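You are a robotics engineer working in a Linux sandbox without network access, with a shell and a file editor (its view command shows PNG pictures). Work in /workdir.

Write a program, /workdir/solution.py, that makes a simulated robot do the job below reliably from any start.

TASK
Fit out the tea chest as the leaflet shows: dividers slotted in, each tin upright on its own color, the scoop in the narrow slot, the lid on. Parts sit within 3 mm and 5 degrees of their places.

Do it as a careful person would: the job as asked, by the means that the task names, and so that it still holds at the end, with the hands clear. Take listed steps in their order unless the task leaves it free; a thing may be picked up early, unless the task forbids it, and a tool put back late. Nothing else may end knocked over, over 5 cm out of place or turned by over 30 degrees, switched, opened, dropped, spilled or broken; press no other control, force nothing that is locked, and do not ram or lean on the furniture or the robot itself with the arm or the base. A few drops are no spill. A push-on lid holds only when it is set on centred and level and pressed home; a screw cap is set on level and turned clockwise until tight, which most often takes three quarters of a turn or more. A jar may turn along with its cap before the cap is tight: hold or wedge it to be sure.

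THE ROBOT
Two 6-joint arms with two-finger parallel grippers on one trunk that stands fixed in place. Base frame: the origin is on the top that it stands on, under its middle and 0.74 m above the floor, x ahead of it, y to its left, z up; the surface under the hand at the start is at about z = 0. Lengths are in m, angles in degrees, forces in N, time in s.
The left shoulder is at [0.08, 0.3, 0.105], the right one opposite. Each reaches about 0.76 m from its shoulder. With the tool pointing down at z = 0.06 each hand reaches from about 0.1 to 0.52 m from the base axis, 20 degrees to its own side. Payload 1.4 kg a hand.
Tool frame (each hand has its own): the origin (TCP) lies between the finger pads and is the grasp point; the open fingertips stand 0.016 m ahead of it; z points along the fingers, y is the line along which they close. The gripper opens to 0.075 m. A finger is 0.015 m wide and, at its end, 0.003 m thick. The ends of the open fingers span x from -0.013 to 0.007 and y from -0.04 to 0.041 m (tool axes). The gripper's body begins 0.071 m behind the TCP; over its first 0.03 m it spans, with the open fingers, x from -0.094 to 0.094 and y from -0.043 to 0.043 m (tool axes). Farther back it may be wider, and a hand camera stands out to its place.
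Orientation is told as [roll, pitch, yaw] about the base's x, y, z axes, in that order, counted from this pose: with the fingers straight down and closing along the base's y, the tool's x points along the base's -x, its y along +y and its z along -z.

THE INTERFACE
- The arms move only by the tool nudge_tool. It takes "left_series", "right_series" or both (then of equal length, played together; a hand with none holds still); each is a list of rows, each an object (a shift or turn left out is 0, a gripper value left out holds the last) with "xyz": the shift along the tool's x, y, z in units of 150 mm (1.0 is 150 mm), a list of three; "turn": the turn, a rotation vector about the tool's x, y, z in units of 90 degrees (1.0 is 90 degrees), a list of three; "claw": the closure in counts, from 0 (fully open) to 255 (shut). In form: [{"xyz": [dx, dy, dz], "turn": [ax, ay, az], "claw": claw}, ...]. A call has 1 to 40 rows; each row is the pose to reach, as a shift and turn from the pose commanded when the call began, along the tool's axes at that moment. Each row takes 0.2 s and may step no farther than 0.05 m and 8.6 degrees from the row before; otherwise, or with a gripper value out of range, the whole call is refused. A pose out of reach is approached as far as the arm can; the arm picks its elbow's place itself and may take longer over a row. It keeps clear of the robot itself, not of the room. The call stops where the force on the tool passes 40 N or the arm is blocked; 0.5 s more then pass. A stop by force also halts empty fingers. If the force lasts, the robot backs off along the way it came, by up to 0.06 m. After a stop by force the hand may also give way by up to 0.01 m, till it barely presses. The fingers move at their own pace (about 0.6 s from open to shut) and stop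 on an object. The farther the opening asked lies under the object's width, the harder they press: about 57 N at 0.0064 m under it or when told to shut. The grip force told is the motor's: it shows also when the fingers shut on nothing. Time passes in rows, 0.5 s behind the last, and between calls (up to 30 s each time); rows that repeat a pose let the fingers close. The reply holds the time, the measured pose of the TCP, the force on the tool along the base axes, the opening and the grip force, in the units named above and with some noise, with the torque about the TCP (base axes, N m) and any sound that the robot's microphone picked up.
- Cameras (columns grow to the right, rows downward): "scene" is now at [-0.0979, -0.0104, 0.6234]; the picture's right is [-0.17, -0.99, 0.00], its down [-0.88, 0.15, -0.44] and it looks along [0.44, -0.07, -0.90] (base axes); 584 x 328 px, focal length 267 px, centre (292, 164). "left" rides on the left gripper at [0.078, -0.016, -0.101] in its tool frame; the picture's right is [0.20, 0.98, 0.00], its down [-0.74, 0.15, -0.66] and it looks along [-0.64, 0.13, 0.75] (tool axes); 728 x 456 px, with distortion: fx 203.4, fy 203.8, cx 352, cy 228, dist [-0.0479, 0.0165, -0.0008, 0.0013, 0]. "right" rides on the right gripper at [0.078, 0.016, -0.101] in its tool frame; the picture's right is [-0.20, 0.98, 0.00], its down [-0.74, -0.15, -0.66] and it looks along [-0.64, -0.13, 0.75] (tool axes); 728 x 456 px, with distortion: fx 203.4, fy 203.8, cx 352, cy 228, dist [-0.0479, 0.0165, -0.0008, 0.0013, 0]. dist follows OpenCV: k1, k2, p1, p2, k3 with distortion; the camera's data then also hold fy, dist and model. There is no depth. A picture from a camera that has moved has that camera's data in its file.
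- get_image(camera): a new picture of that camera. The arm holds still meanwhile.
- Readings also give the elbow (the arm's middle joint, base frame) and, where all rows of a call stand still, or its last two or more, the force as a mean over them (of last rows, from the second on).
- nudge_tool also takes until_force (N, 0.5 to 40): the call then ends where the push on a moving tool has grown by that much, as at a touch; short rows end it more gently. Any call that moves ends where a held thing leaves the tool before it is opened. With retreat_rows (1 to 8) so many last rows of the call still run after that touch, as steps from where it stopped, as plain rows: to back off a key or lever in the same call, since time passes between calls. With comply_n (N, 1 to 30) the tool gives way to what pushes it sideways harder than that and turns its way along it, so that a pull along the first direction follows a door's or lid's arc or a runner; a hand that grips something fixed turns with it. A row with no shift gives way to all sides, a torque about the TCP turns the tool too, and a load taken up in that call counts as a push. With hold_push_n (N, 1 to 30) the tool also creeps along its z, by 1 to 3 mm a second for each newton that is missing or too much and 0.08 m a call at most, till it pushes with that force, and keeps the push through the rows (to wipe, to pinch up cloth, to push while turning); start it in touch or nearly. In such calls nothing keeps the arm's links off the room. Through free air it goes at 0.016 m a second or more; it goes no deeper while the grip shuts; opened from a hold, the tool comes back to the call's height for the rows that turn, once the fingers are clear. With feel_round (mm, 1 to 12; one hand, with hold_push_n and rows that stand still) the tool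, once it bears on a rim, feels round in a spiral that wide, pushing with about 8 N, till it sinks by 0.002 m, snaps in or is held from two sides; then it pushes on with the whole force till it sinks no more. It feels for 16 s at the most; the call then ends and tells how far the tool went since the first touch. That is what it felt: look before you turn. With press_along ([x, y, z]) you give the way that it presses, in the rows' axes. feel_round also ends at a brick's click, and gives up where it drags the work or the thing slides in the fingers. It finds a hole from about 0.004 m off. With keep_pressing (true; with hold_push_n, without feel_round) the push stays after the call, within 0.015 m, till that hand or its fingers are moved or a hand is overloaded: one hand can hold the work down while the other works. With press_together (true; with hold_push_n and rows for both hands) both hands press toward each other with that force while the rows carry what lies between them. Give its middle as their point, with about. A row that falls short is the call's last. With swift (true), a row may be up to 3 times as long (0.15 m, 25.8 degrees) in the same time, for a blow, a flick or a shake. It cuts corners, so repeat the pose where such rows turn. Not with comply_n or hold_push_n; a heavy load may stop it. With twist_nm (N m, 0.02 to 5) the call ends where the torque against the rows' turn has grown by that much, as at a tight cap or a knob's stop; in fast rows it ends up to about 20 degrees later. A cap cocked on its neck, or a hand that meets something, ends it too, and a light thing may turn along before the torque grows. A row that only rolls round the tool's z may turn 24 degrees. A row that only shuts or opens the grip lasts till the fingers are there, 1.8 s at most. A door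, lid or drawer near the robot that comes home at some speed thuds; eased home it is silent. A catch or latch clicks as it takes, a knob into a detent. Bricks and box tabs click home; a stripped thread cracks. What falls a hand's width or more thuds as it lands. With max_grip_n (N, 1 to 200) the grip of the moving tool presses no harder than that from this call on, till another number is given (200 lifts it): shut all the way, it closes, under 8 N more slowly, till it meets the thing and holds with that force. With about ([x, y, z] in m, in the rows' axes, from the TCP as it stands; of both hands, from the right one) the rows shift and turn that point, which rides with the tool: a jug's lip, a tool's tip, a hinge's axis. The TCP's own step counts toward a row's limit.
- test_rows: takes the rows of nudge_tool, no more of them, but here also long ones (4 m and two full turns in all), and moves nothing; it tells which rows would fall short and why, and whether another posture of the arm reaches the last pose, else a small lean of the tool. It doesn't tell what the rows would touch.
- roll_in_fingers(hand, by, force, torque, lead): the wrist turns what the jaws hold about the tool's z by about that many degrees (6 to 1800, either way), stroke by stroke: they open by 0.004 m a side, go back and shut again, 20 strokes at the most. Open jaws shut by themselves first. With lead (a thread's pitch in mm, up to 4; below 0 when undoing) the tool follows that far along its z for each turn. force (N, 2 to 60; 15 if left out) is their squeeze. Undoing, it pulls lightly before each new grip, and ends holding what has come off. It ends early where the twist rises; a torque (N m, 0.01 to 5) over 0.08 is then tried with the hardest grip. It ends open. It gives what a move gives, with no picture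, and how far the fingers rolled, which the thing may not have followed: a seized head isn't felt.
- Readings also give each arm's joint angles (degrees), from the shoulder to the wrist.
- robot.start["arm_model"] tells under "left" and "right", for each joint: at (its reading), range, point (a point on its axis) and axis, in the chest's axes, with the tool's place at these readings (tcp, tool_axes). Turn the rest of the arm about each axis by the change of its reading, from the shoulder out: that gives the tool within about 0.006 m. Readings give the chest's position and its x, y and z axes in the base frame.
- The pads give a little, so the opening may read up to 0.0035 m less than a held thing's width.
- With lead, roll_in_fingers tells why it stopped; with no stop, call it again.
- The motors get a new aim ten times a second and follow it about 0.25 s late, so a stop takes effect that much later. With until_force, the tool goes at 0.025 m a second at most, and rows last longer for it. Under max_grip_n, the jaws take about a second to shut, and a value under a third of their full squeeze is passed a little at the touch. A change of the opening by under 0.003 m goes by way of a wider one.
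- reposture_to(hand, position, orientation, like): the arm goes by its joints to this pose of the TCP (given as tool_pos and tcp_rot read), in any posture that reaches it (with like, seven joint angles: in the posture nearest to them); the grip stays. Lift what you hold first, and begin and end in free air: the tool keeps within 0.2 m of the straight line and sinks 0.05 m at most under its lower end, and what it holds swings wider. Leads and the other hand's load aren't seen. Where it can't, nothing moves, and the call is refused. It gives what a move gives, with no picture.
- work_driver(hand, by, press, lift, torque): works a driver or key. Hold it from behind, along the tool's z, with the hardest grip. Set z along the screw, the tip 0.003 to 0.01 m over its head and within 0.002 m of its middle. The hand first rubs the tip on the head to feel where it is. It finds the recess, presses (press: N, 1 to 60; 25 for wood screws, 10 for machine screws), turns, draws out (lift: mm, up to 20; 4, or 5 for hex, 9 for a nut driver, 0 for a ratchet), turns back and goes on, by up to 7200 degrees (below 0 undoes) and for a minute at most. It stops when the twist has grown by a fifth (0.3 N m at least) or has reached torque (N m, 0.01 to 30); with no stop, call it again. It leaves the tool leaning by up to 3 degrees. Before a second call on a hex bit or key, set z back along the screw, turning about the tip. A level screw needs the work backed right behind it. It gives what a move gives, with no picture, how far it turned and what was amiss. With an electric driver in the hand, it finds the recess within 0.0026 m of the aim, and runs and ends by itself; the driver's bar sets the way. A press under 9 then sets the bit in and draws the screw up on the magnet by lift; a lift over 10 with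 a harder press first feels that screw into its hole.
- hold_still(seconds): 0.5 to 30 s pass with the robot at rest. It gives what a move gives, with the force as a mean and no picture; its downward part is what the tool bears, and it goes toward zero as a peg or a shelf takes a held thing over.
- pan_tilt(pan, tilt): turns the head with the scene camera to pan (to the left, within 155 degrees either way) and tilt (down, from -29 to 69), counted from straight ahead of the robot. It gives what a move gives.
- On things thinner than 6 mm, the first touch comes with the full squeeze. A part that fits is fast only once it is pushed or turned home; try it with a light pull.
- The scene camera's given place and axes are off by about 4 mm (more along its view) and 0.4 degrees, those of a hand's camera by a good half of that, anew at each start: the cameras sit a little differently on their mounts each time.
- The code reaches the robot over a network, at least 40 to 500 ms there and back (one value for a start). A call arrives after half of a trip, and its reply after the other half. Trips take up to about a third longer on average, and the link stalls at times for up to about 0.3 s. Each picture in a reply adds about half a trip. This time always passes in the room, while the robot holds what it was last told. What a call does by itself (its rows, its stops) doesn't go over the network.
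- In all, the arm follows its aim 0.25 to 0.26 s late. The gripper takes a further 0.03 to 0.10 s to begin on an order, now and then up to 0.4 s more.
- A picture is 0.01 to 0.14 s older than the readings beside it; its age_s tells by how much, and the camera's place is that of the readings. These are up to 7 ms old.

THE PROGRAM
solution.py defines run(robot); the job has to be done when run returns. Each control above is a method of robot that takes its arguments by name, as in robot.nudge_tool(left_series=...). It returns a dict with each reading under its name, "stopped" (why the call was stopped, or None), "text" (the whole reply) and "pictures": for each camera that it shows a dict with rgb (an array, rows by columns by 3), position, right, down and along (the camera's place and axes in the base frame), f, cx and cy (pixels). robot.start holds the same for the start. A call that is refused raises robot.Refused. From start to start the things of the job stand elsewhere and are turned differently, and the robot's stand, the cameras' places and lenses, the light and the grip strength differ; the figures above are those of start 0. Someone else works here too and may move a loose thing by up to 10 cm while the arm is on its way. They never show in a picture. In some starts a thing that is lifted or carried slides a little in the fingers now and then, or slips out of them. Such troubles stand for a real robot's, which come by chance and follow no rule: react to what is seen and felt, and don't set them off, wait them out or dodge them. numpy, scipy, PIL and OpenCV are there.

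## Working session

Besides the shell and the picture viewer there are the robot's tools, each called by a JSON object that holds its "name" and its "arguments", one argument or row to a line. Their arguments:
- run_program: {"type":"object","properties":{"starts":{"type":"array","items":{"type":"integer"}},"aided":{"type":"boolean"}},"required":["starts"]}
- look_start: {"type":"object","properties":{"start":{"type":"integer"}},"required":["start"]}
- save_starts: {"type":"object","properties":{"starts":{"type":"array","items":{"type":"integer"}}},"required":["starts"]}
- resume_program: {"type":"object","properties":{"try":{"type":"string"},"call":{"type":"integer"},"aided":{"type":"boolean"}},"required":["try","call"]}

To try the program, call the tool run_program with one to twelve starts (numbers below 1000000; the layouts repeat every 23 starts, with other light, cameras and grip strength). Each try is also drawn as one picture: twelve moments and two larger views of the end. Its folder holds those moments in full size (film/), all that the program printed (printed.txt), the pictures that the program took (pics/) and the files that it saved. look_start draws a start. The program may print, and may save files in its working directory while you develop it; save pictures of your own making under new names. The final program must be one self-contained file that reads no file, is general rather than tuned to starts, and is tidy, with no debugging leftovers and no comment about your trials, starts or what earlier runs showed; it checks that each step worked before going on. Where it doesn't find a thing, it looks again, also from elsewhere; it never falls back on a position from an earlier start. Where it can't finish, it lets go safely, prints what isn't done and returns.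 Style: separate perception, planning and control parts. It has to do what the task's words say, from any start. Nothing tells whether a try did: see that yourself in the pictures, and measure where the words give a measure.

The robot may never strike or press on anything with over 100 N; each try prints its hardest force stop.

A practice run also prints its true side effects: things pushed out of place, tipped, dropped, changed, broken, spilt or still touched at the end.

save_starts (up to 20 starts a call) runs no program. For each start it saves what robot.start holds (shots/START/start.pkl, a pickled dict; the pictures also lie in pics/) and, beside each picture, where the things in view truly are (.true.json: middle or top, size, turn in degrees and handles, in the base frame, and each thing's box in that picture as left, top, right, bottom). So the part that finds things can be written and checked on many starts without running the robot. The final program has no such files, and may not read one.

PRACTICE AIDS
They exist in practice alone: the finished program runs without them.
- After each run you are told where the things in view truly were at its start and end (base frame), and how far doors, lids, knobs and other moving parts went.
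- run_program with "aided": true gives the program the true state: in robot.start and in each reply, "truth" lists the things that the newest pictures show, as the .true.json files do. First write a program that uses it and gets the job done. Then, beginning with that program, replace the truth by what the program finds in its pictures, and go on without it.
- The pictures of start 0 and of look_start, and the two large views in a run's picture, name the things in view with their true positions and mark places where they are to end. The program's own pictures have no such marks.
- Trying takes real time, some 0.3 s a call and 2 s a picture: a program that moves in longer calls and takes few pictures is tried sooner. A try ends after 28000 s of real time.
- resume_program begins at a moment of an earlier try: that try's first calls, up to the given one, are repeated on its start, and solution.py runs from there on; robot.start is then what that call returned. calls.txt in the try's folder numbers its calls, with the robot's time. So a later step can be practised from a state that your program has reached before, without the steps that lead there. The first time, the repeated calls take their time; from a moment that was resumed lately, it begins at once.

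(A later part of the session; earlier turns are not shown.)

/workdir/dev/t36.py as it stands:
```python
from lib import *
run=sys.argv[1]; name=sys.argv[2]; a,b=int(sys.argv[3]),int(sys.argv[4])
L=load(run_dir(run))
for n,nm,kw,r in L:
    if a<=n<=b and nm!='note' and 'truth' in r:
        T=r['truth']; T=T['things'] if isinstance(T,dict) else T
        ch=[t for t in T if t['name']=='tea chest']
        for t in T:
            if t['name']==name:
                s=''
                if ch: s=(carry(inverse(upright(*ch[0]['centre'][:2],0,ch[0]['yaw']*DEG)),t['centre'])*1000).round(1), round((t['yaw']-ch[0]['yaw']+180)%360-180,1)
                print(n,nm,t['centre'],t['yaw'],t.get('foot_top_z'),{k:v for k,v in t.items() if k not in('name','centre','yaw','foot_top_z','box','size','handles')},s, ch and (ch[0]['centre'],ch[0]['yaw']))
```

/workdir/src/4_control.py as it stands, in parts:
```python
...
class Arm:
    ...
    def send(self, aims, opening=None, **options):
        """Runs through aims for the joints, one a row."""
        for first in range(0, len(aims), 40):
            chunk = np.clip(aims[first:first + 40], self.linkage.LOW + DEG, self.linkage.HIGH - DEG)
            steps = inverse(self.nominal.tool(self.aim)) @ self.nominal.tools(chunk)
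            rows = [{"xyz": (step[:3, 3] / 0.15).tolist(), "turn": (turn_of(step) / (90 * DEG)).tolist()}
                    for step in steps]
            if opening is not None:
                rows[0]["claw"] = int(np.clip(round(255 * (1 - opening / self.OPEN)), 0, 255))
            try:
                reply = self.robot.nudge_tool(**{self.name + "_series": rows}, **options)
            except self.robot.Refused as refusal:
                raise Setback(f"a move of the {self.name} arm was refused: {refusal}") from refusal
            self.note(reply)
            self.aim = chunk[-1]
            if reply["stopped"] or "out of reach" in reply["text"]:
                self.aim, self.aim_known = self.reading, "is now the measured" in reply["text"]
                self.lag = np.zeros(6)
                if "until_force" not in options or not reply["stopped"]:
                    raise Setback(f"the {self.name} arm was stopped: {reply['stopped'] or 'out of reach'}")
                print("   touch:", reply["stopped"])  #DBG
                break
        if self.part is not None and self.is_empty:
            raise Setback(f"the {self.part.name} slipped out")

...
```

View /workdir/view/a.png

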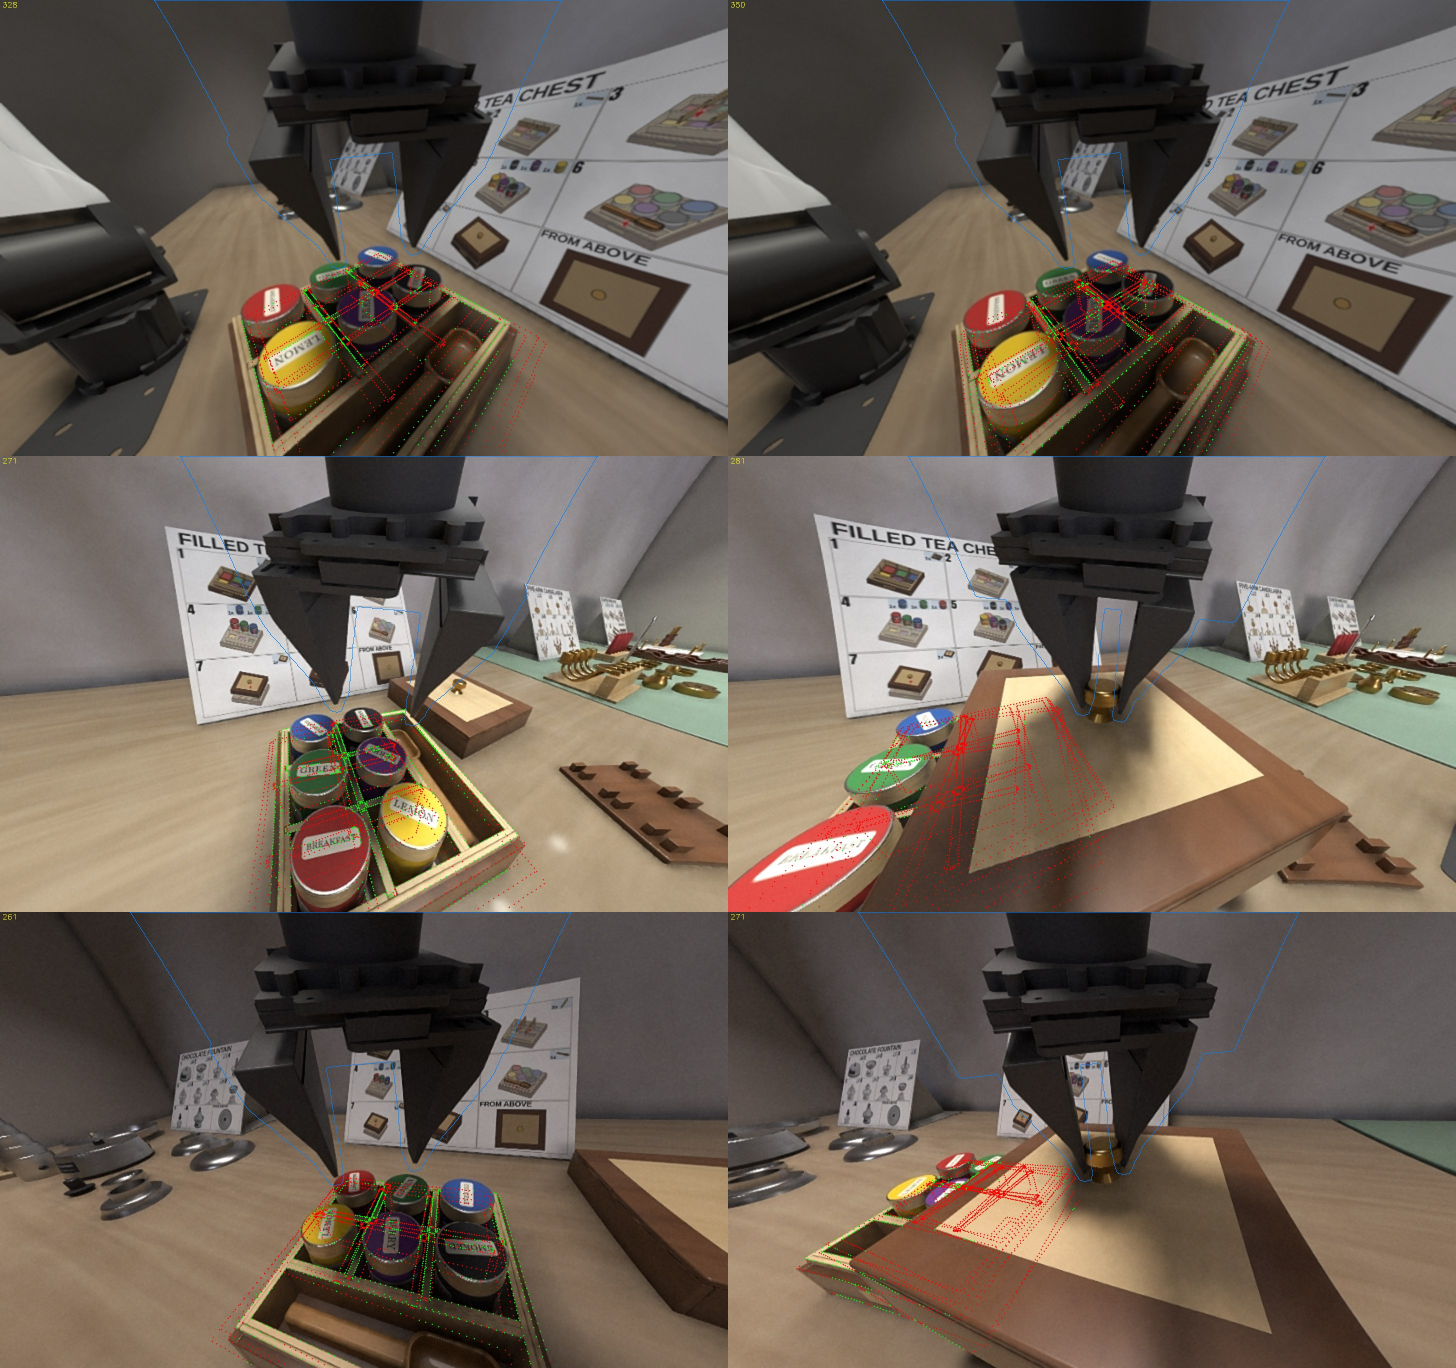

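```bash
cd /workdir/dev; python t36.py 037_start76 "tea chest lid" 268 342 | grep -v get_image | sed 's/array//; s/nudge_tool//' | cut -c1-170; for r in 037_start77 037_start79 037_start80 037_start82 037_start83; do echo $r; sed -n '/== lid/,$p' ../runs/$r/trace.txt | grep "chest r\|down\|hover\|seat\|viewp" | cut -c1-130; done
```

```text
269  [0.401, -0.167, 0.075] -91.0 [0.041, 0.108] {'tilt': 1} (([302.2, 107.2,  75. ]), -5.0) ([0.273, 0.127, 0.023], -86.0)
270  [0.261, -0.056, 0.111] -91.0 [0.077, 0.144] {'tilt': 1} (([181.7, -24.7, 111. ]), -5.0) ([0.273, 0.127, 0.023], -86.0)
272  [0.263, 0.126, 0.11] -90.0 [0.076, 0.144] {'tilt': 1} (([  0.3, -10. , 110. ]), -4.0) ([0.273, 0.127, 0.023], -86.0)
274  [0.271, 0.124, 0.104] -86.0 [0.071, 0.138] {'tilt': 1} (([  2.9,  -2.2, 104. ]), 0.0) ([0.273, 0.127, 0.023], -86.0)
276  [0.278, 0.118, 0.084] -86.0 [0.046, 0.122] {'tilt': 3} (([ 9.3,  4.4, 84. ]), 0.0) ([0.273, 0.127, 0.023], -86.0)
277  [0.277, 0.119, 0.085] -86.0 [0.046, 0.123] {'tilt': 3} (([ 8.3,  3.4, 85. ]), 0.0) ([0.273, 0.127, 0.023], -86.0)
278  [0.277, 0.119, 0.078] -86.0 [0.039, 0.116] {'tilt': 3} (([ 8.3,  3.4, 78. ]), 0.0) ([0.273, 0.127, 0.023], -86.0)
279  [0.274, 0.126, 0.078] -87.0 [0.04, 0.116] {'tilt': 3} (([ 1.1,  0.9, 78. ]), -1.0) ([0.273, 0.127, 0.023], -86.0)
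280  [0.272, 0.127, 0.072] -86.0 [0.039, 0.105] {'tilt': 1} (([-0.1, -1. , 72. ]), 0.0) ([0.273, 0.127, 0.023], -86.0)
281  [0.272, 0.127, 0.07] -87.0 [0.038, 0.102] {'tilt': 0} (([-0.1, -1. , 70. ]), -1.0) ([0.273, 0.127, 0.023], -86.0)
283  [0.274, 0.128, 0.092] -86.0 [0.059, 0.125] {'tilt': 0} (([-0.9,  1.1, 92. ]), 0.0) ([0.273, 0.127, 0.023], -86.0)
285  [0.278, 0.12, 0.086] -86.0 [0.047, 0.125] {'tilt': 4} (([ 7.3,  4.5, 86. ]), 0.0) ([0.273, 0.127, 0.023], -86.0)
286  [0.277, 0.118, 0.085] -86.0 [0.046, 0.125] {'tilt': 4} (([ 9.3,  3.4, 85. ]), 0.0) ([0.273, 0.127, 0.023], -86.0)
287  [0.278, 0.12, 0.078] -86.0 [0.038, 0.117] {'tilt': 3} (([ 7.3,  4.5, 78. ]), 0.0) ([0.273, 0.127, 0.023], -86.0)
288  [0.274, 0.126, 0.077] -86.0 [0.039, 0.116] {'tilt': 3} (([ 1.1,  0.9, 77. ]), 0.0) ([0.273, 0.127, 0.023], -86.0)
289  [0.272, 0.127, 0.071] -86.0 [0.038, 0.104] {'tilt': 1} (([-0.1, -1. , 71. ]), 0.0) ([0.273, 0.127, 0.023], -86.0)
290  [0.272, 0.127, 0.07] -87.0 [0.038, 0.102] {'tilt': 0} (([-0.1, -1. , 70. ]), -1.0) ([0.273, 0.127, 0.023], -86.0)
292  [0.275, 0.129, 0.092] -87.0 [0.059, 0.125] {'tilt': 0} (([-1.9,  2.1, 92. ]), -1.0) ([0.273, 0.127, 0.023], -86.0)
294  [0.277, 0.12, 0.084] -86.0 [0.046, 0.123] {'tilt': 4} (([ 7.3,  3.5, 84. ]), 0.0) ([0.273, 0.127, 0.023], -86.0)
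295  [0.277, 0.119, 0.085] -86.0 [0.046, 0.125] {'tilt': 4} (([ 8.3,  3.4, 85. ]), 0.0) ([0.273, 0.127, 0.023], -86.0)
296  [0.278, 0.12, 0.079] -86.0 [0.04, 0.118] {'tilt': 3} (([ 7.3,  4.5, 79. ]), 0.0) ([0.273, 0.127, 0.023], -86.0)
297  [0.274, 0.126, 0.079] -86.0 [0.04, 0.117] {'tilt': 3} (([ 1.1,  0.9, 79. ]), 0.0) ([0.273, 0.127, 0.023], -86.0)
298  [0.272, 0.127, 0.071] -86.0 [0.038, 0.104] {'tilt': 0} (([-0.1, -1. , 71. ]), 0.0) ([0.273, 0.127, 0.023], -86.0)
299  [0.272, 0.127, 0.07] -86.0 [0.038, 0.102] {'tilt': 0} (([-0.1, -1. , 70. ]), 0.0) ([0.273, 0.127, 0.023], -86.0)
301  [0.274, 0.13, 0.089] -87.0 [0.056, 0.122] {'tilt': 0} (([-2.9,  1.2, 89. ]), -1.0) ([0.273, 0.127, 0.023], -86.0)
302  [0.432, -0.3, 0.072] -121.0 [0.036, 0.108] {'tilt': 2} (([437.1, 128.8,  72. ]), -35.0) ([0.273, 0.127, 0.023], -86.0)
304  [0.434, -0.298, 0.052] -121.0 [0.018, 0.085] {'tilt': 1} (([435.2, 131. ,  52. ]), -35.0) ([0.273, 0.127, 0.023], -86.0)
305  [0.434, -0.299, 0.032] -122.0 [0.0, 0.064] {'tilt': 0} (([436.2, 130.9,  32. ]), -36.0) ([0.273, 0.127, 0.023], -86.0)
306  [0.435, -0.299, 0.032] -122.0 [0.0, 0.064] {'tilt': 0} (([436.3, 131.9,  32. ]), -36.0) ([0.273, 0.127, 0.023], -86.0)
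307  [0.435, -0.299, 0.032] -122.0 [0.0, 0.064] {'tilt': 0} (([436.3, 131.9,  32. ]), -36.0) ([0.273, 0.127, 0.023], -86.0)
308  [0.435, -0.299, 0.032] -122.0 [0.0, 0.064] {'tilt': 0} (([436.3, 131.9,  32. ]), -36.0) ([0.273, 0.127, 0.023], -86.0)
310  [0.435, -0.299, 0.032] -122.0 [0.0, 0.064] {'tilt': 0} (([436.3, 131.9,  32. ]), -36.0) ([0.273, 0.127, 0.023], -86.0)
312  [0.435, -0.299, 0.032] -122.0 [0.0, 0.064] {'tilt': 0} (([436.3, 131.9,  32. ]), -36.0) ([0.273, 0.127, 0.023], -86.0)
314  [0.435, -0.299, 0.032] -122.0 [0.0, 0.064] {'tilt': 0} (([436.3, 131.9,  32. ]), -36.0) ([0.273, 0.127, 0.023], -86.0)
315  [0.435, -0.299, 0.032] -122.0 [0.0, 0.064] {'tilt': 0} (([436.3, 131.9,  32. ]), -36.0) ([0.273, 0.127, 0.023], -86.0)
317  [0.435, -0.298, 0.074] -121.0 [0.041, 0.107] {'tilt': 0} (([435.3, 132. ,  74. ]), -35.0) ([0.273, 0.127, 0.023], -86.0)
318  [0.39, 0.055, 0.11] -87.0 [0.074, 0.145] {'tilt': 1} (([ 80. , 111.7, 110. ]), -1.0) ([0.273, 0.127, 0.023], -86.0)
320  [0.27, 0.125, 0.107] -86.0 [0.073, 0.142] {'tilt': 1} (([  1.8,  -3.1, 107. ]), 0.0) ([0.273, 0.127, 0.023], -86.0)
322  [0.271, 0.124, 0.106] -86.0 [0.072, 0.139] {'tilt': 1} (([  2.9,  -2.2, 106. ]), 0.0) ([0.273, 0.127, 0.023], -86.0)
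324  [0.278, 0.118, 0.085] -87.0 [0.047, 0.123] {'tilt': 3} (([ 9.3,  4.4, 85. ]), -1.0) ([0.273, 0.127, 0.023], -86.0)
325  [0.278, 0.117, 0.085] -86.0 [0.047, 0.123] {'tilt': 3} (([10.3,  4.3, 85. ]), 0.0) ([0.273, 0.127, 0.023], -86.0)
326  [0.278, 0.118, 0.078] -86.0 [0.04, 0.116] {'tilt': 3} (([ 9.3,  4.4, 78. ]), 0.0) ([0.273, 0.127, 0.023], -86.0)
327  [0.273, 0.125, 0.078] -87.0 [0.041, 0.114] {'tilt': 2} (([ 2. , -0.1, 78. ]), -1.0) ([0.273, 0.127, 0.023], -86.0)
328  [0.272, 0.127, 0.07] -86.0 [0.038, 0.102] {'tilt': 0} (([-0.1, -1. , 70. ]), 0.0) ([0.273, 0.127, 0.023], -86.0)
329  [0.272, 0.127, 0.07] -86.0 [0.038, 0.102] {'tilt': 0} (([-0.1, -1. , 70. ]), 0.0) ([0.273, 0.127, 0.023], -86.0)
331  [0.274, 0.13, 0.092] -86.0 [0.059, 0.124] {'tilt': 0} (([-2.9,  1.2, 92. ]), 0.0) ([0.273, 0.127, 0.023], -86.0)
333  [0.278, 0.118, 0.086] -86.0 [0.048, 0.124] {'tilt': 3} (([ 9.3,  4.4, 86. ]), 0.0) ([0.273, 0.127, 0.023], -86.0)
334  [0.279, 0.118, 0.086] -86.0 [0.047, 0.125] {'tilt': 3} (([ 9.4,  5.4, 86. ]), 0.0) ([0.273, 0.127, 0.023], -86.0)
335  [0.278, 0.119, 0.078] -86.0 [0.039, 0.116] {'tilt': 3} (([ 8.3,  4.4, 78. ]), 0.0) ([0.273, 0.127, 0.023], -86.0)
336  [0.274, 0.126, 0.078] -87.0 [0.04, 0.116] {'tilt': 3} (([ 1.1,  0.9, 78. ]), -1.0) ([0.273, 0.127, 0.023], -86.0)
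337  [0.272, 0.127, 0.071] -87.0 [0.038, 0.103] {'tilt': 0} (([-0.1, -1. , 71. ]), -1.0) ([0.273, 0.127, 0.023], -86.0)
338  [0.272, 0.127, 0.07] -87.0 [0.038, 0.102] {'tilt': 0} (([-0.1, -1. , 70. ]), -1.0) ([0.273, 0.127, 0.023], -86.0)
340  [0.274, 0.13, 0.091] -86.0 [0.058, 0.123] {'tilt': 0} (([-2.9,  1.2, 91. ]), 0.0) ([0.273, 0.127, 0.023], -86.0)
342  [0.277, 0.118, 0.086] -86.0 [0.047, 0.124] {'tilt': 3} (([ 9.3,  3.4, 86. ]), 0.0) ([0.273, 0.127, 0.023], -86.0)
037_start77
    [457] chest r0 sup 0.68 n 532 d [ 1.6 -2.   3.2] [-0.4 -0.2 -0.1]
    [457] chest r0.04 sup 0.76 n 501 d [ 1.6 -2.   3.2] [-0.4 -0.2 -0.1]
  seat [53. 19. 88. 66.  4. 29.]
  viewpoints [161, 176, 176] 16
    [467] chest r0 sup 0.96 n 141 d [-1.1 -0.8  6.8] [ 0.3  0.6 -0.2]
   hover [ 4.52  4.37 -0.15] [-2.35  2.22  0.25] top 7.2 chest [260.8 -14.3] 83.7
   down [ 0.77 -0.16  0.84] [ 0.42 -0.71 -0.18] top 2.7 chest [260.8 -14.3] 83.7
037_start79
    [258] chest r0 sup 0.41 n 264 d [ 2.1 -3.3  2.1] [-2.2  0.3 -1.3]
    [258] chest r0.04 sup 0.76 n 436 d [ 2.6 -6.4  1. ] [ 0.2 -0.1 -0.7]
  seat [ 60.  38.  59.  68.  -4. -16.]
  viewpoints [145, 152, 152] 14
    [268] chest r0 sup 0.59 n 64 d [ 3.2 -3.5  3.2] [-0.5 -0.7  0.1]
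    [268] chest r0.04 sup 0.64 n 78 d [-3.1 -4.4  2.8] [-1.8 -4.   2.1]
    [268] chest r0.13 sup 0.64 n 78 d [-3.1 -4.4  2.8] [-1.8 -4.   2.1]
  seat [ 58.  27.  78.  49.  -8. -19.]
  viewpoints [65, 87, 115] 17
    [272] chest r0 sup 0.86 n 25 d [2.  2.2 2. ] [ 0.1 -0.4 -0.6]
   hover [ 3.49  5.15 -0.69] [-2.17  2.49 -0.01] top 6.8 chest [295.9 101.7] 168.3
   down [ 0.15 -3.44  1.67] [-0.63 -0.11 -0.31] top 2.8 chest [295.9 101.7] 168.3
037_start80
    [267] chest r0 sup 0.44 n 300 d [0.1 0.7 1.2] [-0.1 -0.1 -1. ]
    [267] chest r0.04 sup 0.79 n 457 d [8.1 0.6 1.4] [ 0.1  0.1 -1.1]
  seat [ 41.  31.  69.  64.  -5. -16.]
  viewpoints [152, 167, 182] 16
    [277] chest r0 sup 0.91 n 117 d [2.3 4.1 2.6] [ 0.5 -0.8 -0.1]
   hover [ 3.7   4.85 -0.32] [-2.26  2.51  0.07] top 7.3 chest [382.2  -7.1] 88.3
   down [ 0.39 -0.99  0.68] [ 0.08 -0.59 -0.04] top 1.8 chest [382.2  -7.1] 88.3
037_start82
    [348] chest r0 sup 0.76 n 426 d [ 0.2  1.4 -0.6] [ 0.4 -0.2 -0. ]
  seat [ 15.   7. 102.  64.   3.  19.]
  viewpoints [176, 176, 176] 25
    [358] chest r0 sup 0.86 n 143 d [-1.6 -1.8 -1.6] [-0.6  0.8  0.1]
   hover [-3.25 -4.31  0.55] [ 2.21 -2.3   0.1 ] top 7.8 chest [ 333.4 -212.5] -93.6
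   down [ 0.33  0.65 -1.51] [-0.18  0.27 -0.05] top -0.8 chest [ 333.4 -212.5] -93.6
037_start83
    [279] chest r0 sup 0.82 n 352 d [0.2 1.7 0.6] [ 0.2 -0.2 -0.1]
  seat [  4.   2. 108.  54.   3.  11.]
  viewpoints [152, 162, 176] 19
    [289] chest r0 sup 0.87 n 188 d [1.7 0.4 1.4] [ 0.1 -0.5  0.2]
   hover [-4.3  -3.47 -0.96] [ 2.38 -2.15 -0.19] top 6.3 chest [ 357.2 -279.7] -156.5
   down [ 1.25  0.46 -0.3 ] [-0.08 -0.17  0.09] top 0.1 chest [ 357.2 -279.7] -156.5
```

```bash
cd /workdir; sed -n '/== scoop/,/== lid/p' runs/037_start77/trace.txt | grep -v "tin within\|chest r0" | head -90 | cut -c1-175; cd dev;  python t36.py 037_start77 "tea scoop" 255 300 | grep -v get_image | sed 's/array//; s/nudge_tool//' | cut -c1-170
```

```text
== scoop
  plan scoop 1 relay 6.49
    [250] scoop r0 sup 0.98 n 146 d [-10.    3.4   1.6] [-0.2  0.5 -3. ]
      free vs standing [-0.2 -0.2  1.4] [-0.2  0.4  0. ]
    [252] scoop r0 sup 0.10 n 14 d [ 2.2 -0.2 -0.4] [-0.4  0.9  0.8]
    [252] scoop r0.04 sup 0.81 n 74 d [ 51.8 -11.5   2.8] [1.  2.1 0.2]
      free vs standing [-1.6  0.2  2.7] [ 1.   2.1 -0. ]
    [254] scoop r0 sup 0.90 n 136 d [-0.8  0.5  0.4] [ 0.7  0.7 -0.1]
      free vs standing [-0.2  0.1  0.4] [0.7 0.7 0.1]
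    [257] scoop r0 sup 1.00 n 49 d [-0.1  1.4 -0.6] [1.1 0.8 0.2]
      free vs standing [-0.2  0.2 -0.5] [1.1 0.8 0. ]
  width 0.013 held vs plan [-1.1  0.7  0.1] [-0.2 -0.1 -0.2] [ 15.   6. 124.  56.   2. -18.]
  plan scoop 1 relay 5.9
    [260] held 1.00 n 49 | 1.00 n 49 [-0.  -0.   0.1] [ 0.   0.3 -0. ] | 1.00 n 49 [-0.2 -0.   0.9] [ 0.  1. -0.]
  !! 262 stopped in row 7 (left hand): the force on the tool changed by as much as was asked; the commanded pose now lies on the row's line, as far along as the tool got
   touch: stopped in row 7 (left hand): the force on the tool changed by as much as was asked; the commanded pose now lies on the row's line, as far along as the tool got
  plan scoop 1  3.21
    [267] scoop r0 sup 0.98 n 160 d [-2.7 -5.5  2. ] [-2.4 -0.7  0.3]
      free vs standing [ 0.5 -0.3  1.7] [-2.4 -0.6 -0.2]
    [269] scoop r0 sup 0.98 n 158 d [ 0.7 -0.2  1.7] [-3.7 -0.3 -0.4]
      free vs standing [ 0.3 -0.8  1.6] [-3.7 -0.3 -0. ]
    [272] scoop r0 sup 0.94 n 90 d [ 0.3 -0.2  1.9] [ 0.2  0.2 -0.1]
      free vs standing [0.2 0.1 1.7] [0.2 0.2 0.2]
  width 0.013 held vs plan [ 0.2  0.3 -0.4] [ 0.1 -0.1  0.3] [-46. -14. 140.  53.  -6. -76.]
  plan scoop 1  3.36
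  seat [-53.  39.  72.  64.   4.  43.]
    [275] held 0.86 n 82 | 0.86 n 82 [ 0.   0.  -0.3] [-0.   0.3  0. ] | 0.93 n 87 [-0.1  0.  -1.2] [-0.  -0.6  0. ]
    [277] held 0.82 n 79 | 0.89 n 85 [-0.1  0.  -0.3] [-0.   0.2  0. ] | 0.90 n 86 [-0.1  0.  -1.4] [-0.  -0.9  0. ]
    [279] held 0.82 n 80 | 0.85 n 83 [-0.1  0.  -0.3] [-0.   0.1  0. ] | 0.86 n 84 [-0.1  0.  -1.3] [-0.  -0.8 -0. ]
   line [ 1.35  0.45 -0.66] [ 0.24 -0.05 -0.04] top -0.5 chest [263.4 -25. ] 84.1
    [281] held 0.81 n 81 | 0.84 n 81 [-0.1  0.  -0.4] [-0.   0.2  0. ] | 0.84 n 81 [-0.2  0.  -1.5] [-0.  -0.9 -0. ]
   sink 30 [ 1.04 -0.58  0.94] [-0.07  0.22 -0.07] top 1.2 chest [262.4 -25.6] 84.0
    [283] held 0.67 n 66 | 0.74 n 72 [ 0.2 -0.  -0.4] [-0.   0.9 -0. ] | 0.75 n 74 [ 0.2 -0.  -1.1] [-0.  0. -0.]
   sink 3 [ 1.95  0.28 -1.04] [0.11 0.25 0.  ] top -0.7 chest [262.  -25.7] 83.8
    [285] held 0.67 n 63 | 0.70 n 68 [ 0.1  0.  -0.3] [-0.   0.6 -0. ] | 0.78 n 76 [ 0.  -0.  -2.2] [-0.  -0.9 -0. ]
   centre [-2.25  0.03  1.17] [-0.36  0.75 -0.17] top 2.2 chest [261.7 -26.4] 83.8
    [287] held 0.64 n 61 | 0.68 n 65 [ 0.   0.  -0.4] [-0.   0.6 -0. ] | 0.74 n 72 [ 0.  -0.  -1.9] [-0.  -0.7 -0. ]
   centre [-2.26 -0.12  1.11] [-0.57  0.84 -0.11] top 2.3 chest [262.8 -25.9] 83.8
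    [289] held 0.65 n 63 | 0.68 n 66 [ 0.2 -0.  -0.3] [-0.   0.9 -0. ] | 0.80 n 78 [ 0.  -0.  -2.6] [-0.  -1.2 -0. ]
   centre [ 1.63  2.3  -0.84] [ 0.02  0.28 -0.17] top -0.5 chest [262.7 -26.3] 84.0
    [291] held 0.70 n 69 | 0.74 n 72 [ 0.2  0.  -0.4] [-0.   0.6 -0. ] | 0.78 n 75 [ 0.1 -0.  -1.4] [-0.  -0.4 -0. ]
   centre [-1.33 -0.92  0.94] [-0.33  0.82 -0.13] top 2.0 chest [262.4 -26.1] 83.9
    [293] held 0.65 n 64 | 0.66 n 65 [ 0.1  0.  -0.3] [-0.   0.6 -0. ] | 0.71 n 71 [ 0.2 -0.  -0.9] [-0.   0.3 -0. ]
   centre [-0.78 -0.73  0.49] [-0.26  0.65 -0.18] top 1.4 chest [262.4 -26.2] 83.9
    [295] held 0.66 n 62 | 0.71 n 69 [ 0.2  0.  -0.4] [-0.   0.7 -0. ] | 0.76 n 72 [ 0.1 -0.  -1.4] [-0.  -0.3 -0. ]
   home [ 2.62  1.23 -1.84] [-0.12  0.15 -0.3 ] top -1.6 chest [262.1 -26.4] 83.9
    [298] scoop within sup 0.74 n 99 [ 2.71 -1.88  0.02] [ 0.  -0.   0.7]
  PLACED [ 2.71 -1.88  0.02] [ 0.01 -0.05  0.73]
  plan scoop -1  5.39
    [303] scoop within sup 0.71 n 76 [ 2.45 -2.07 -0.08] [-0.   0.1 -0.3]
  PLACED [ 2.45 -2.07 -0.08] [-0.03  0.06 -0.31]
    [305] scoop within sup 0.71 n 50 [ 2.4  -1.47 -0.07] [-0.1  0.   0.2]
    [307] scoop within sup 0.83 n 60 [ 2.37 -2.34 -0.08] [-0.   0.  -0.6]
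    [309] scoop within sup 0.78 n 56 [ 2.53 -1.82 -0.11] [-0.1 -0.   0. ]
    [312] scoop within sup 0.56 n 30 [-0.01 -0.75 -0.01] [-0.   0.  -0.6]
  width 0.013 held vs plan [ 1.2 -0.7 -0.7] [ 0.2 -0.4  0.9] [ 50.  33.  84.  64.   0. -33.]
  plan scoop -1  3.25
  seat [ 51.  33.  84.  64.   0. -34.]
    [315] held 0.19 n 10 | 0.71 n 38 [ 0.  -0.  -0.1] [ 0.   3.8 -0. ] | 0.72 n 39 [ 1.7 -0.  -2.5] [ 0.   1.1 -0. ]
     MOVED 1
    [317] held 0.70 n 37 | 0.71 n 38 [ 0.  -0.  -0.1] [ 0.  -0.5 -0. ] | 0.97 n 46 [-3.2 -0.  -1.6] [ 0.  -1.7 -0. ]
    [319] held 0.68 n 36 | 0.70 n 37 [ 0.  -0.  -0.1] [ 0.  -0.2 -0. ] | 0.95 n 45 [-2.9 -0.  -3. ] [ 0. -3. -0.]
   line [0.59 0.33 1.  ] [-0.1  -0.31  0.24] top 1.4 chest [261.9 -19.6] 83.6
    [321] held 0.61 n 32 | 0.61 n 32 [-0.1 -0.  -0. ] [ 0.   0.2 -0. ] | 0.68 n 33 [-2.9 -0.   0.3] [ 0.   0.9 -0. ]
   sink 30 [ 1.05 -0.36 -1.54] [-0.37 -0.04 -0.16] top -1.4 chest [261.5 -19.3] 83.7
    [323] held 0.41 n 22 | 0.53 n 28 [ 0. -0. -0.] [ 0. -4. -0.] | 0.73 n 35 [-2.6 -0.   0.8] [ 0.  -3.1 -0. ]
   sink 3 [-0.32  0.81  0.83] [-0.17  0.66 -0.18] top 1.7 chest [262.1 -19.6] 83.6
    [325] held 0.51 n 27 | 0.55 n 29 [ 0.  -0.   0.1] [ 0.  -1.1 -0. ] | 0.77 n 37 [-2.6 -0.   0.2] [ 0.  -0.9 -0. ]
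   home [-0.24  0.67  0.08] [-0.42  0.6  -0.14] top 0.9 chest [262.  -19.2] 83.6
    [328] scoop within sup 0.65 n 70 [ 2.73 -0.32 -0.05] [-0.2 -0.   0.4]
  PLACED [ 2.73 -0.32 -0.05] [-0.15 -0.01  0.39]
  plan scoop -1  5.2
    [330] scoop within sup 0.82 n 82 [ 2.71 -0.26 -0.06] [-0.1  0.   0.4]
  PLACED [ 2.71 -0.26 -0.06] [-0.1   0.02  0.36]
    [332] scoop within sup 0.84 n 62 [ 2.72 -0.27 -0.08] [-0.1 -0.   0.4]
    [335] scoop within sup 0.53 n 29 [ 0.   -0.4  -0.04] [-0.1 -0.   0. ]
  width 0.013 held vs plan [ 2.5 -0.7 -0.8] [-0.  -0.   0.2] [ 51.  33.  83.  64.   0. -33.]
  plan scoop -1  3.16
  seat [ 51.  33.  84.  63.   0. -33.]
    [338] held 0.40 n 22 | 0.68 n 37 [-0.  -0.  -0.2] [ 0.   2.2 -0. ] | 0.95 n 46 [-2.7 -0.  -2.9] [ 0.  -0.8 -0. ]
     MOVED 1
    [340] held 0.66 n 36 | 0.68 n 37 [-0.  -0.  -0.1] [ 0.  -1.1  0. ] | 0.92 n 45 [-3.  -0.  -1.3] [ 0.  -2.1  0. ]
    [342] held 0.64 n 35 | 0.70 n 38 [-0.  -0.  -0.2] [ 0. -1.  0.] | 0.98 n 48 [-2.9  0.  -2. ] [-0.  -2.7  0. ]
   line [-0.15  0.1  -0.19] [ 0.02 -0.36  0.01] top 0.3 chest [261.1 -17.9] 83.8
    [344] held 0.51 n 28 | 0.55 n 29 [ 0.1 -0.  -0. ] [ 0.  -5.1 -0. ] | 0.78 n 37 [-2.8  0.  -2.1] [-0.  -2.7  0. ]
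   sink 30 [ 0.53 -0.75  0.48] [-0.1   0.14 -0.2 ] top 0.7 chest [260.9 -17.9] 83.8
    [346] held 0.37 n 20 | 0.59 n 32 [ 0. -0. -0.] [ 0.  -4.9 -0. ] | 0.72 n 36 [-2.8 -0.   3.1] [ 0. -2. -0.]
     MOVED 1
   sink 3 [ 0.8  -0.09  0.4 ] [-0.02 -4.6  -0.22] top 6.4 chest [260.7 -17.6] 83.8
    [348] held 0.37 n 20 | 0.72 n 39 [ 0.  -0.  -0.2] [-0.   2.8  0. ] | 0.88 n 44 [-1.5  0.  -2.3] [-0.   0.8  0. ]
255  [0.258, 0.331, 0.009] 33.0 [0.0, 0.018] {'tilt': 0} (([350.8,  39.9,   9. ]), -51.0) ([0.261, -0.022, 0.023], 84.0)
256  [0.257, 0.332, 0.009] 33.0 [0.0, 0.018] {'tilt': 0} (([351.6,  41. ,   9. ]), -51.0) ([0.261, -0.022, 0.023], 84.0)
258  [0.258, 0.332, 0.081] 33.0 [0.071, 0.091] {'tilt': 1} (([351.7,  40. ,  81. ]), -51.0) ([0.261, -0.022, 0.023], 84.0)
259  [0.158, 0.146, 0.077] -150.0 [0.068, 0.087] {'tilt': 0} (([156.3, 120. ,  77. ]), 126.0) ([0.261, -0.022, 0.023], 84.0)
261  [0.159, 0.146, 0.027] -150.0 [0.018, 0.036] {'tilt': 0} (([156.4, 119. ,  27. ]), 126.0) ([0.261, -0.022, 0.023], 84.0)
262  [0.158, 0.148, 0.009] -150.0 [0.0, 0.018] {'tilt': 0} (([158.3, 120.2,   9. ]), 126.0) ([0.261, -0.022, 0.023], 84.0)
263  [0.158, 0.148, 0.009] -150.0 [0.0, 0.018] {'tilt': 0} (([158.3, 120.2,   9. ]), 126.0) ([0.261, -0.022, 0.023], 84.0)
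264  [0.158, 0.148, 0.009] -150.0 [0.0, 0.018] {'tilt': 0} (([158.3, 120.2,   9. ]), 126.0) ([0.261, -0.022, 0.023], 84.0)
265 reposture_to [0.158, 0.148, 0.009] -150.0 [0.0, 0.018] {'tilt': 0} (([158.3, 120.2,   9. ]), 126.0) ([0.261, -0.022, 0.023], 84.0)
266  [0.158, 0.148, 0.009] -150.0 [0.0, 0.018] {'tilt': 0} (([158.3, 120.2,   9. ]), 126.0) ([0.261, -0.022, 0.023], 84.0)
268  [0.158, 0.148, 0.009] -150.0 [0.0, 0.018] {'tilt': 0} (([158.3, 120.2,   9. ]), 126.0) ([0.261, -0.022, 0.023], 84.0)
270  [0.158, 0.148, 0.009] -150.0 [0.0, 0.018] {'tilt': 0} (([158.3, 120.2,   9. ]), 126.0) ([0.261, -0.022, 0.023], 84.0)
271  [0.158, 0.149, 0.009] -150.0 [0.0, 0.018] {'tilt': 0} (([159.3, 120.3,   9. ]), 126.0) ([0.261, -0.022, 0.023], 84.0)
273  [0.159, 0.148, 0.082] -150.0 [0.073, 0.091] {'tilt': 0} (([158.4, 119.2,  82. ]), 126.0) ([0.261, -0.022, 0.023], 84.0)
274  [0.318, -0.031, 0.095] 84.0 [0.085, 0.104] {'tilt': 0} (([ -3. , -57.6,  95. ]), 0.0) ([0.261, -0.022, 0.023], 84.0)
276  [0.318, -0.026, 0.076] 84.0 [0.067, 0.085] {'tilt': 0} (([  2. , -57.1,  76. ]), 0.0) ([0.261, -0.022, 0.023], 84.0)
278  [0.319, -0.026, 0.062] 84.0 [0.053, 0.071] {'tilt': 0} (([  2.1, -58.1,  62. ]), 0.0) ([0.261, -0.022, 0.023], 84.0)
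280  [0.32, -0.027, 0.05] 84.0 [0.04, 0.06] {'tilt': 1} (([  1.2, -59.2,  50. ]), 0.0) ([0.261, -0.022, 0.023], 84.0)
282  [0.319, -0.026, 0.021] 84.0 [0.011, 0.031] {'tilt': 0} (([  2.1, -58.1,  21. ]), 0.0) ([0.261, -0.022, 0.023], 84.0)
284  [0.319, -0.03, 0.023] 84.0 [0.013, 0.033] {'tilt': 1} (([ -1.9, -58.5,  23. ]), 0.0) ([0.261, -0.022, 0.023], 84.0)
286  [0.319, -0.03, 0.023] 84.0 [0.013, 0.033] {'tilt': 1} (([ -1.9, -58.5,  23. ]), 0.0) ([0.261, -0.022, 0.023], 84.0)
288  [0.317, -0.026, 0.021] 84.0 [0.011, 0.03] {'tilt': 0} (([  1.9, -56.1,  21. ]), 0.0) ([0.261, -0.022, 0.023], 84.0)
290  [0.32, -0.029, 0.023] 84.0 [0.013, 0.033] {'tilt': 1} (([ -0.8, -59.4,  23. ]), 0.0) ([0.261, -0.022, 0.023], 84.0)
292  [0.32, -0.029, 0.022] 84.0 [0.012, 0.033] {'tilt': 1} (([ -0.8, -59.4,  22. ]), 0.0) ([0.261, -0.022, 0.023], 84.0)
294  [0.318, -0.025, 0.017] 84.0 [0.008, 0.026] {'tilt': 0} (([  3., -57.,  17.]), 0.0) ([0.261, -0.022, 0.023], 84.0)
296  [0.319, -0.025, 0.017] 84.0 [0.008, 0.026] {'tilt': 0} (([  3.2, -59. ,  17. ]), 0.0) ([0.26, -0.022, 0.023], 84.0)
297  [0.32, -0.026, 0.017] 84.0 [0.008, 0.026] {'tilt': 0} (([  2.3, -60.1,  17. ]), 0.0) ([0.26, -0.022, 0.023], 84.0)
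299  [0.32, -0.026, 0.017] 84.0 [0.008, 0.026] {'tilt': 0} (([  2.3, -60.1,  17. ]), 0.0) ([0.26, -0.022, 0.023], 84.0)
300  [0.32, -0.026, 0.017] 84.0 [0.008, 0.026] {'tilt': 0} (([  2.3, -60.1,  17. ]), 0.0) ([0.26, -0.022, 0.023], 84.0)
```

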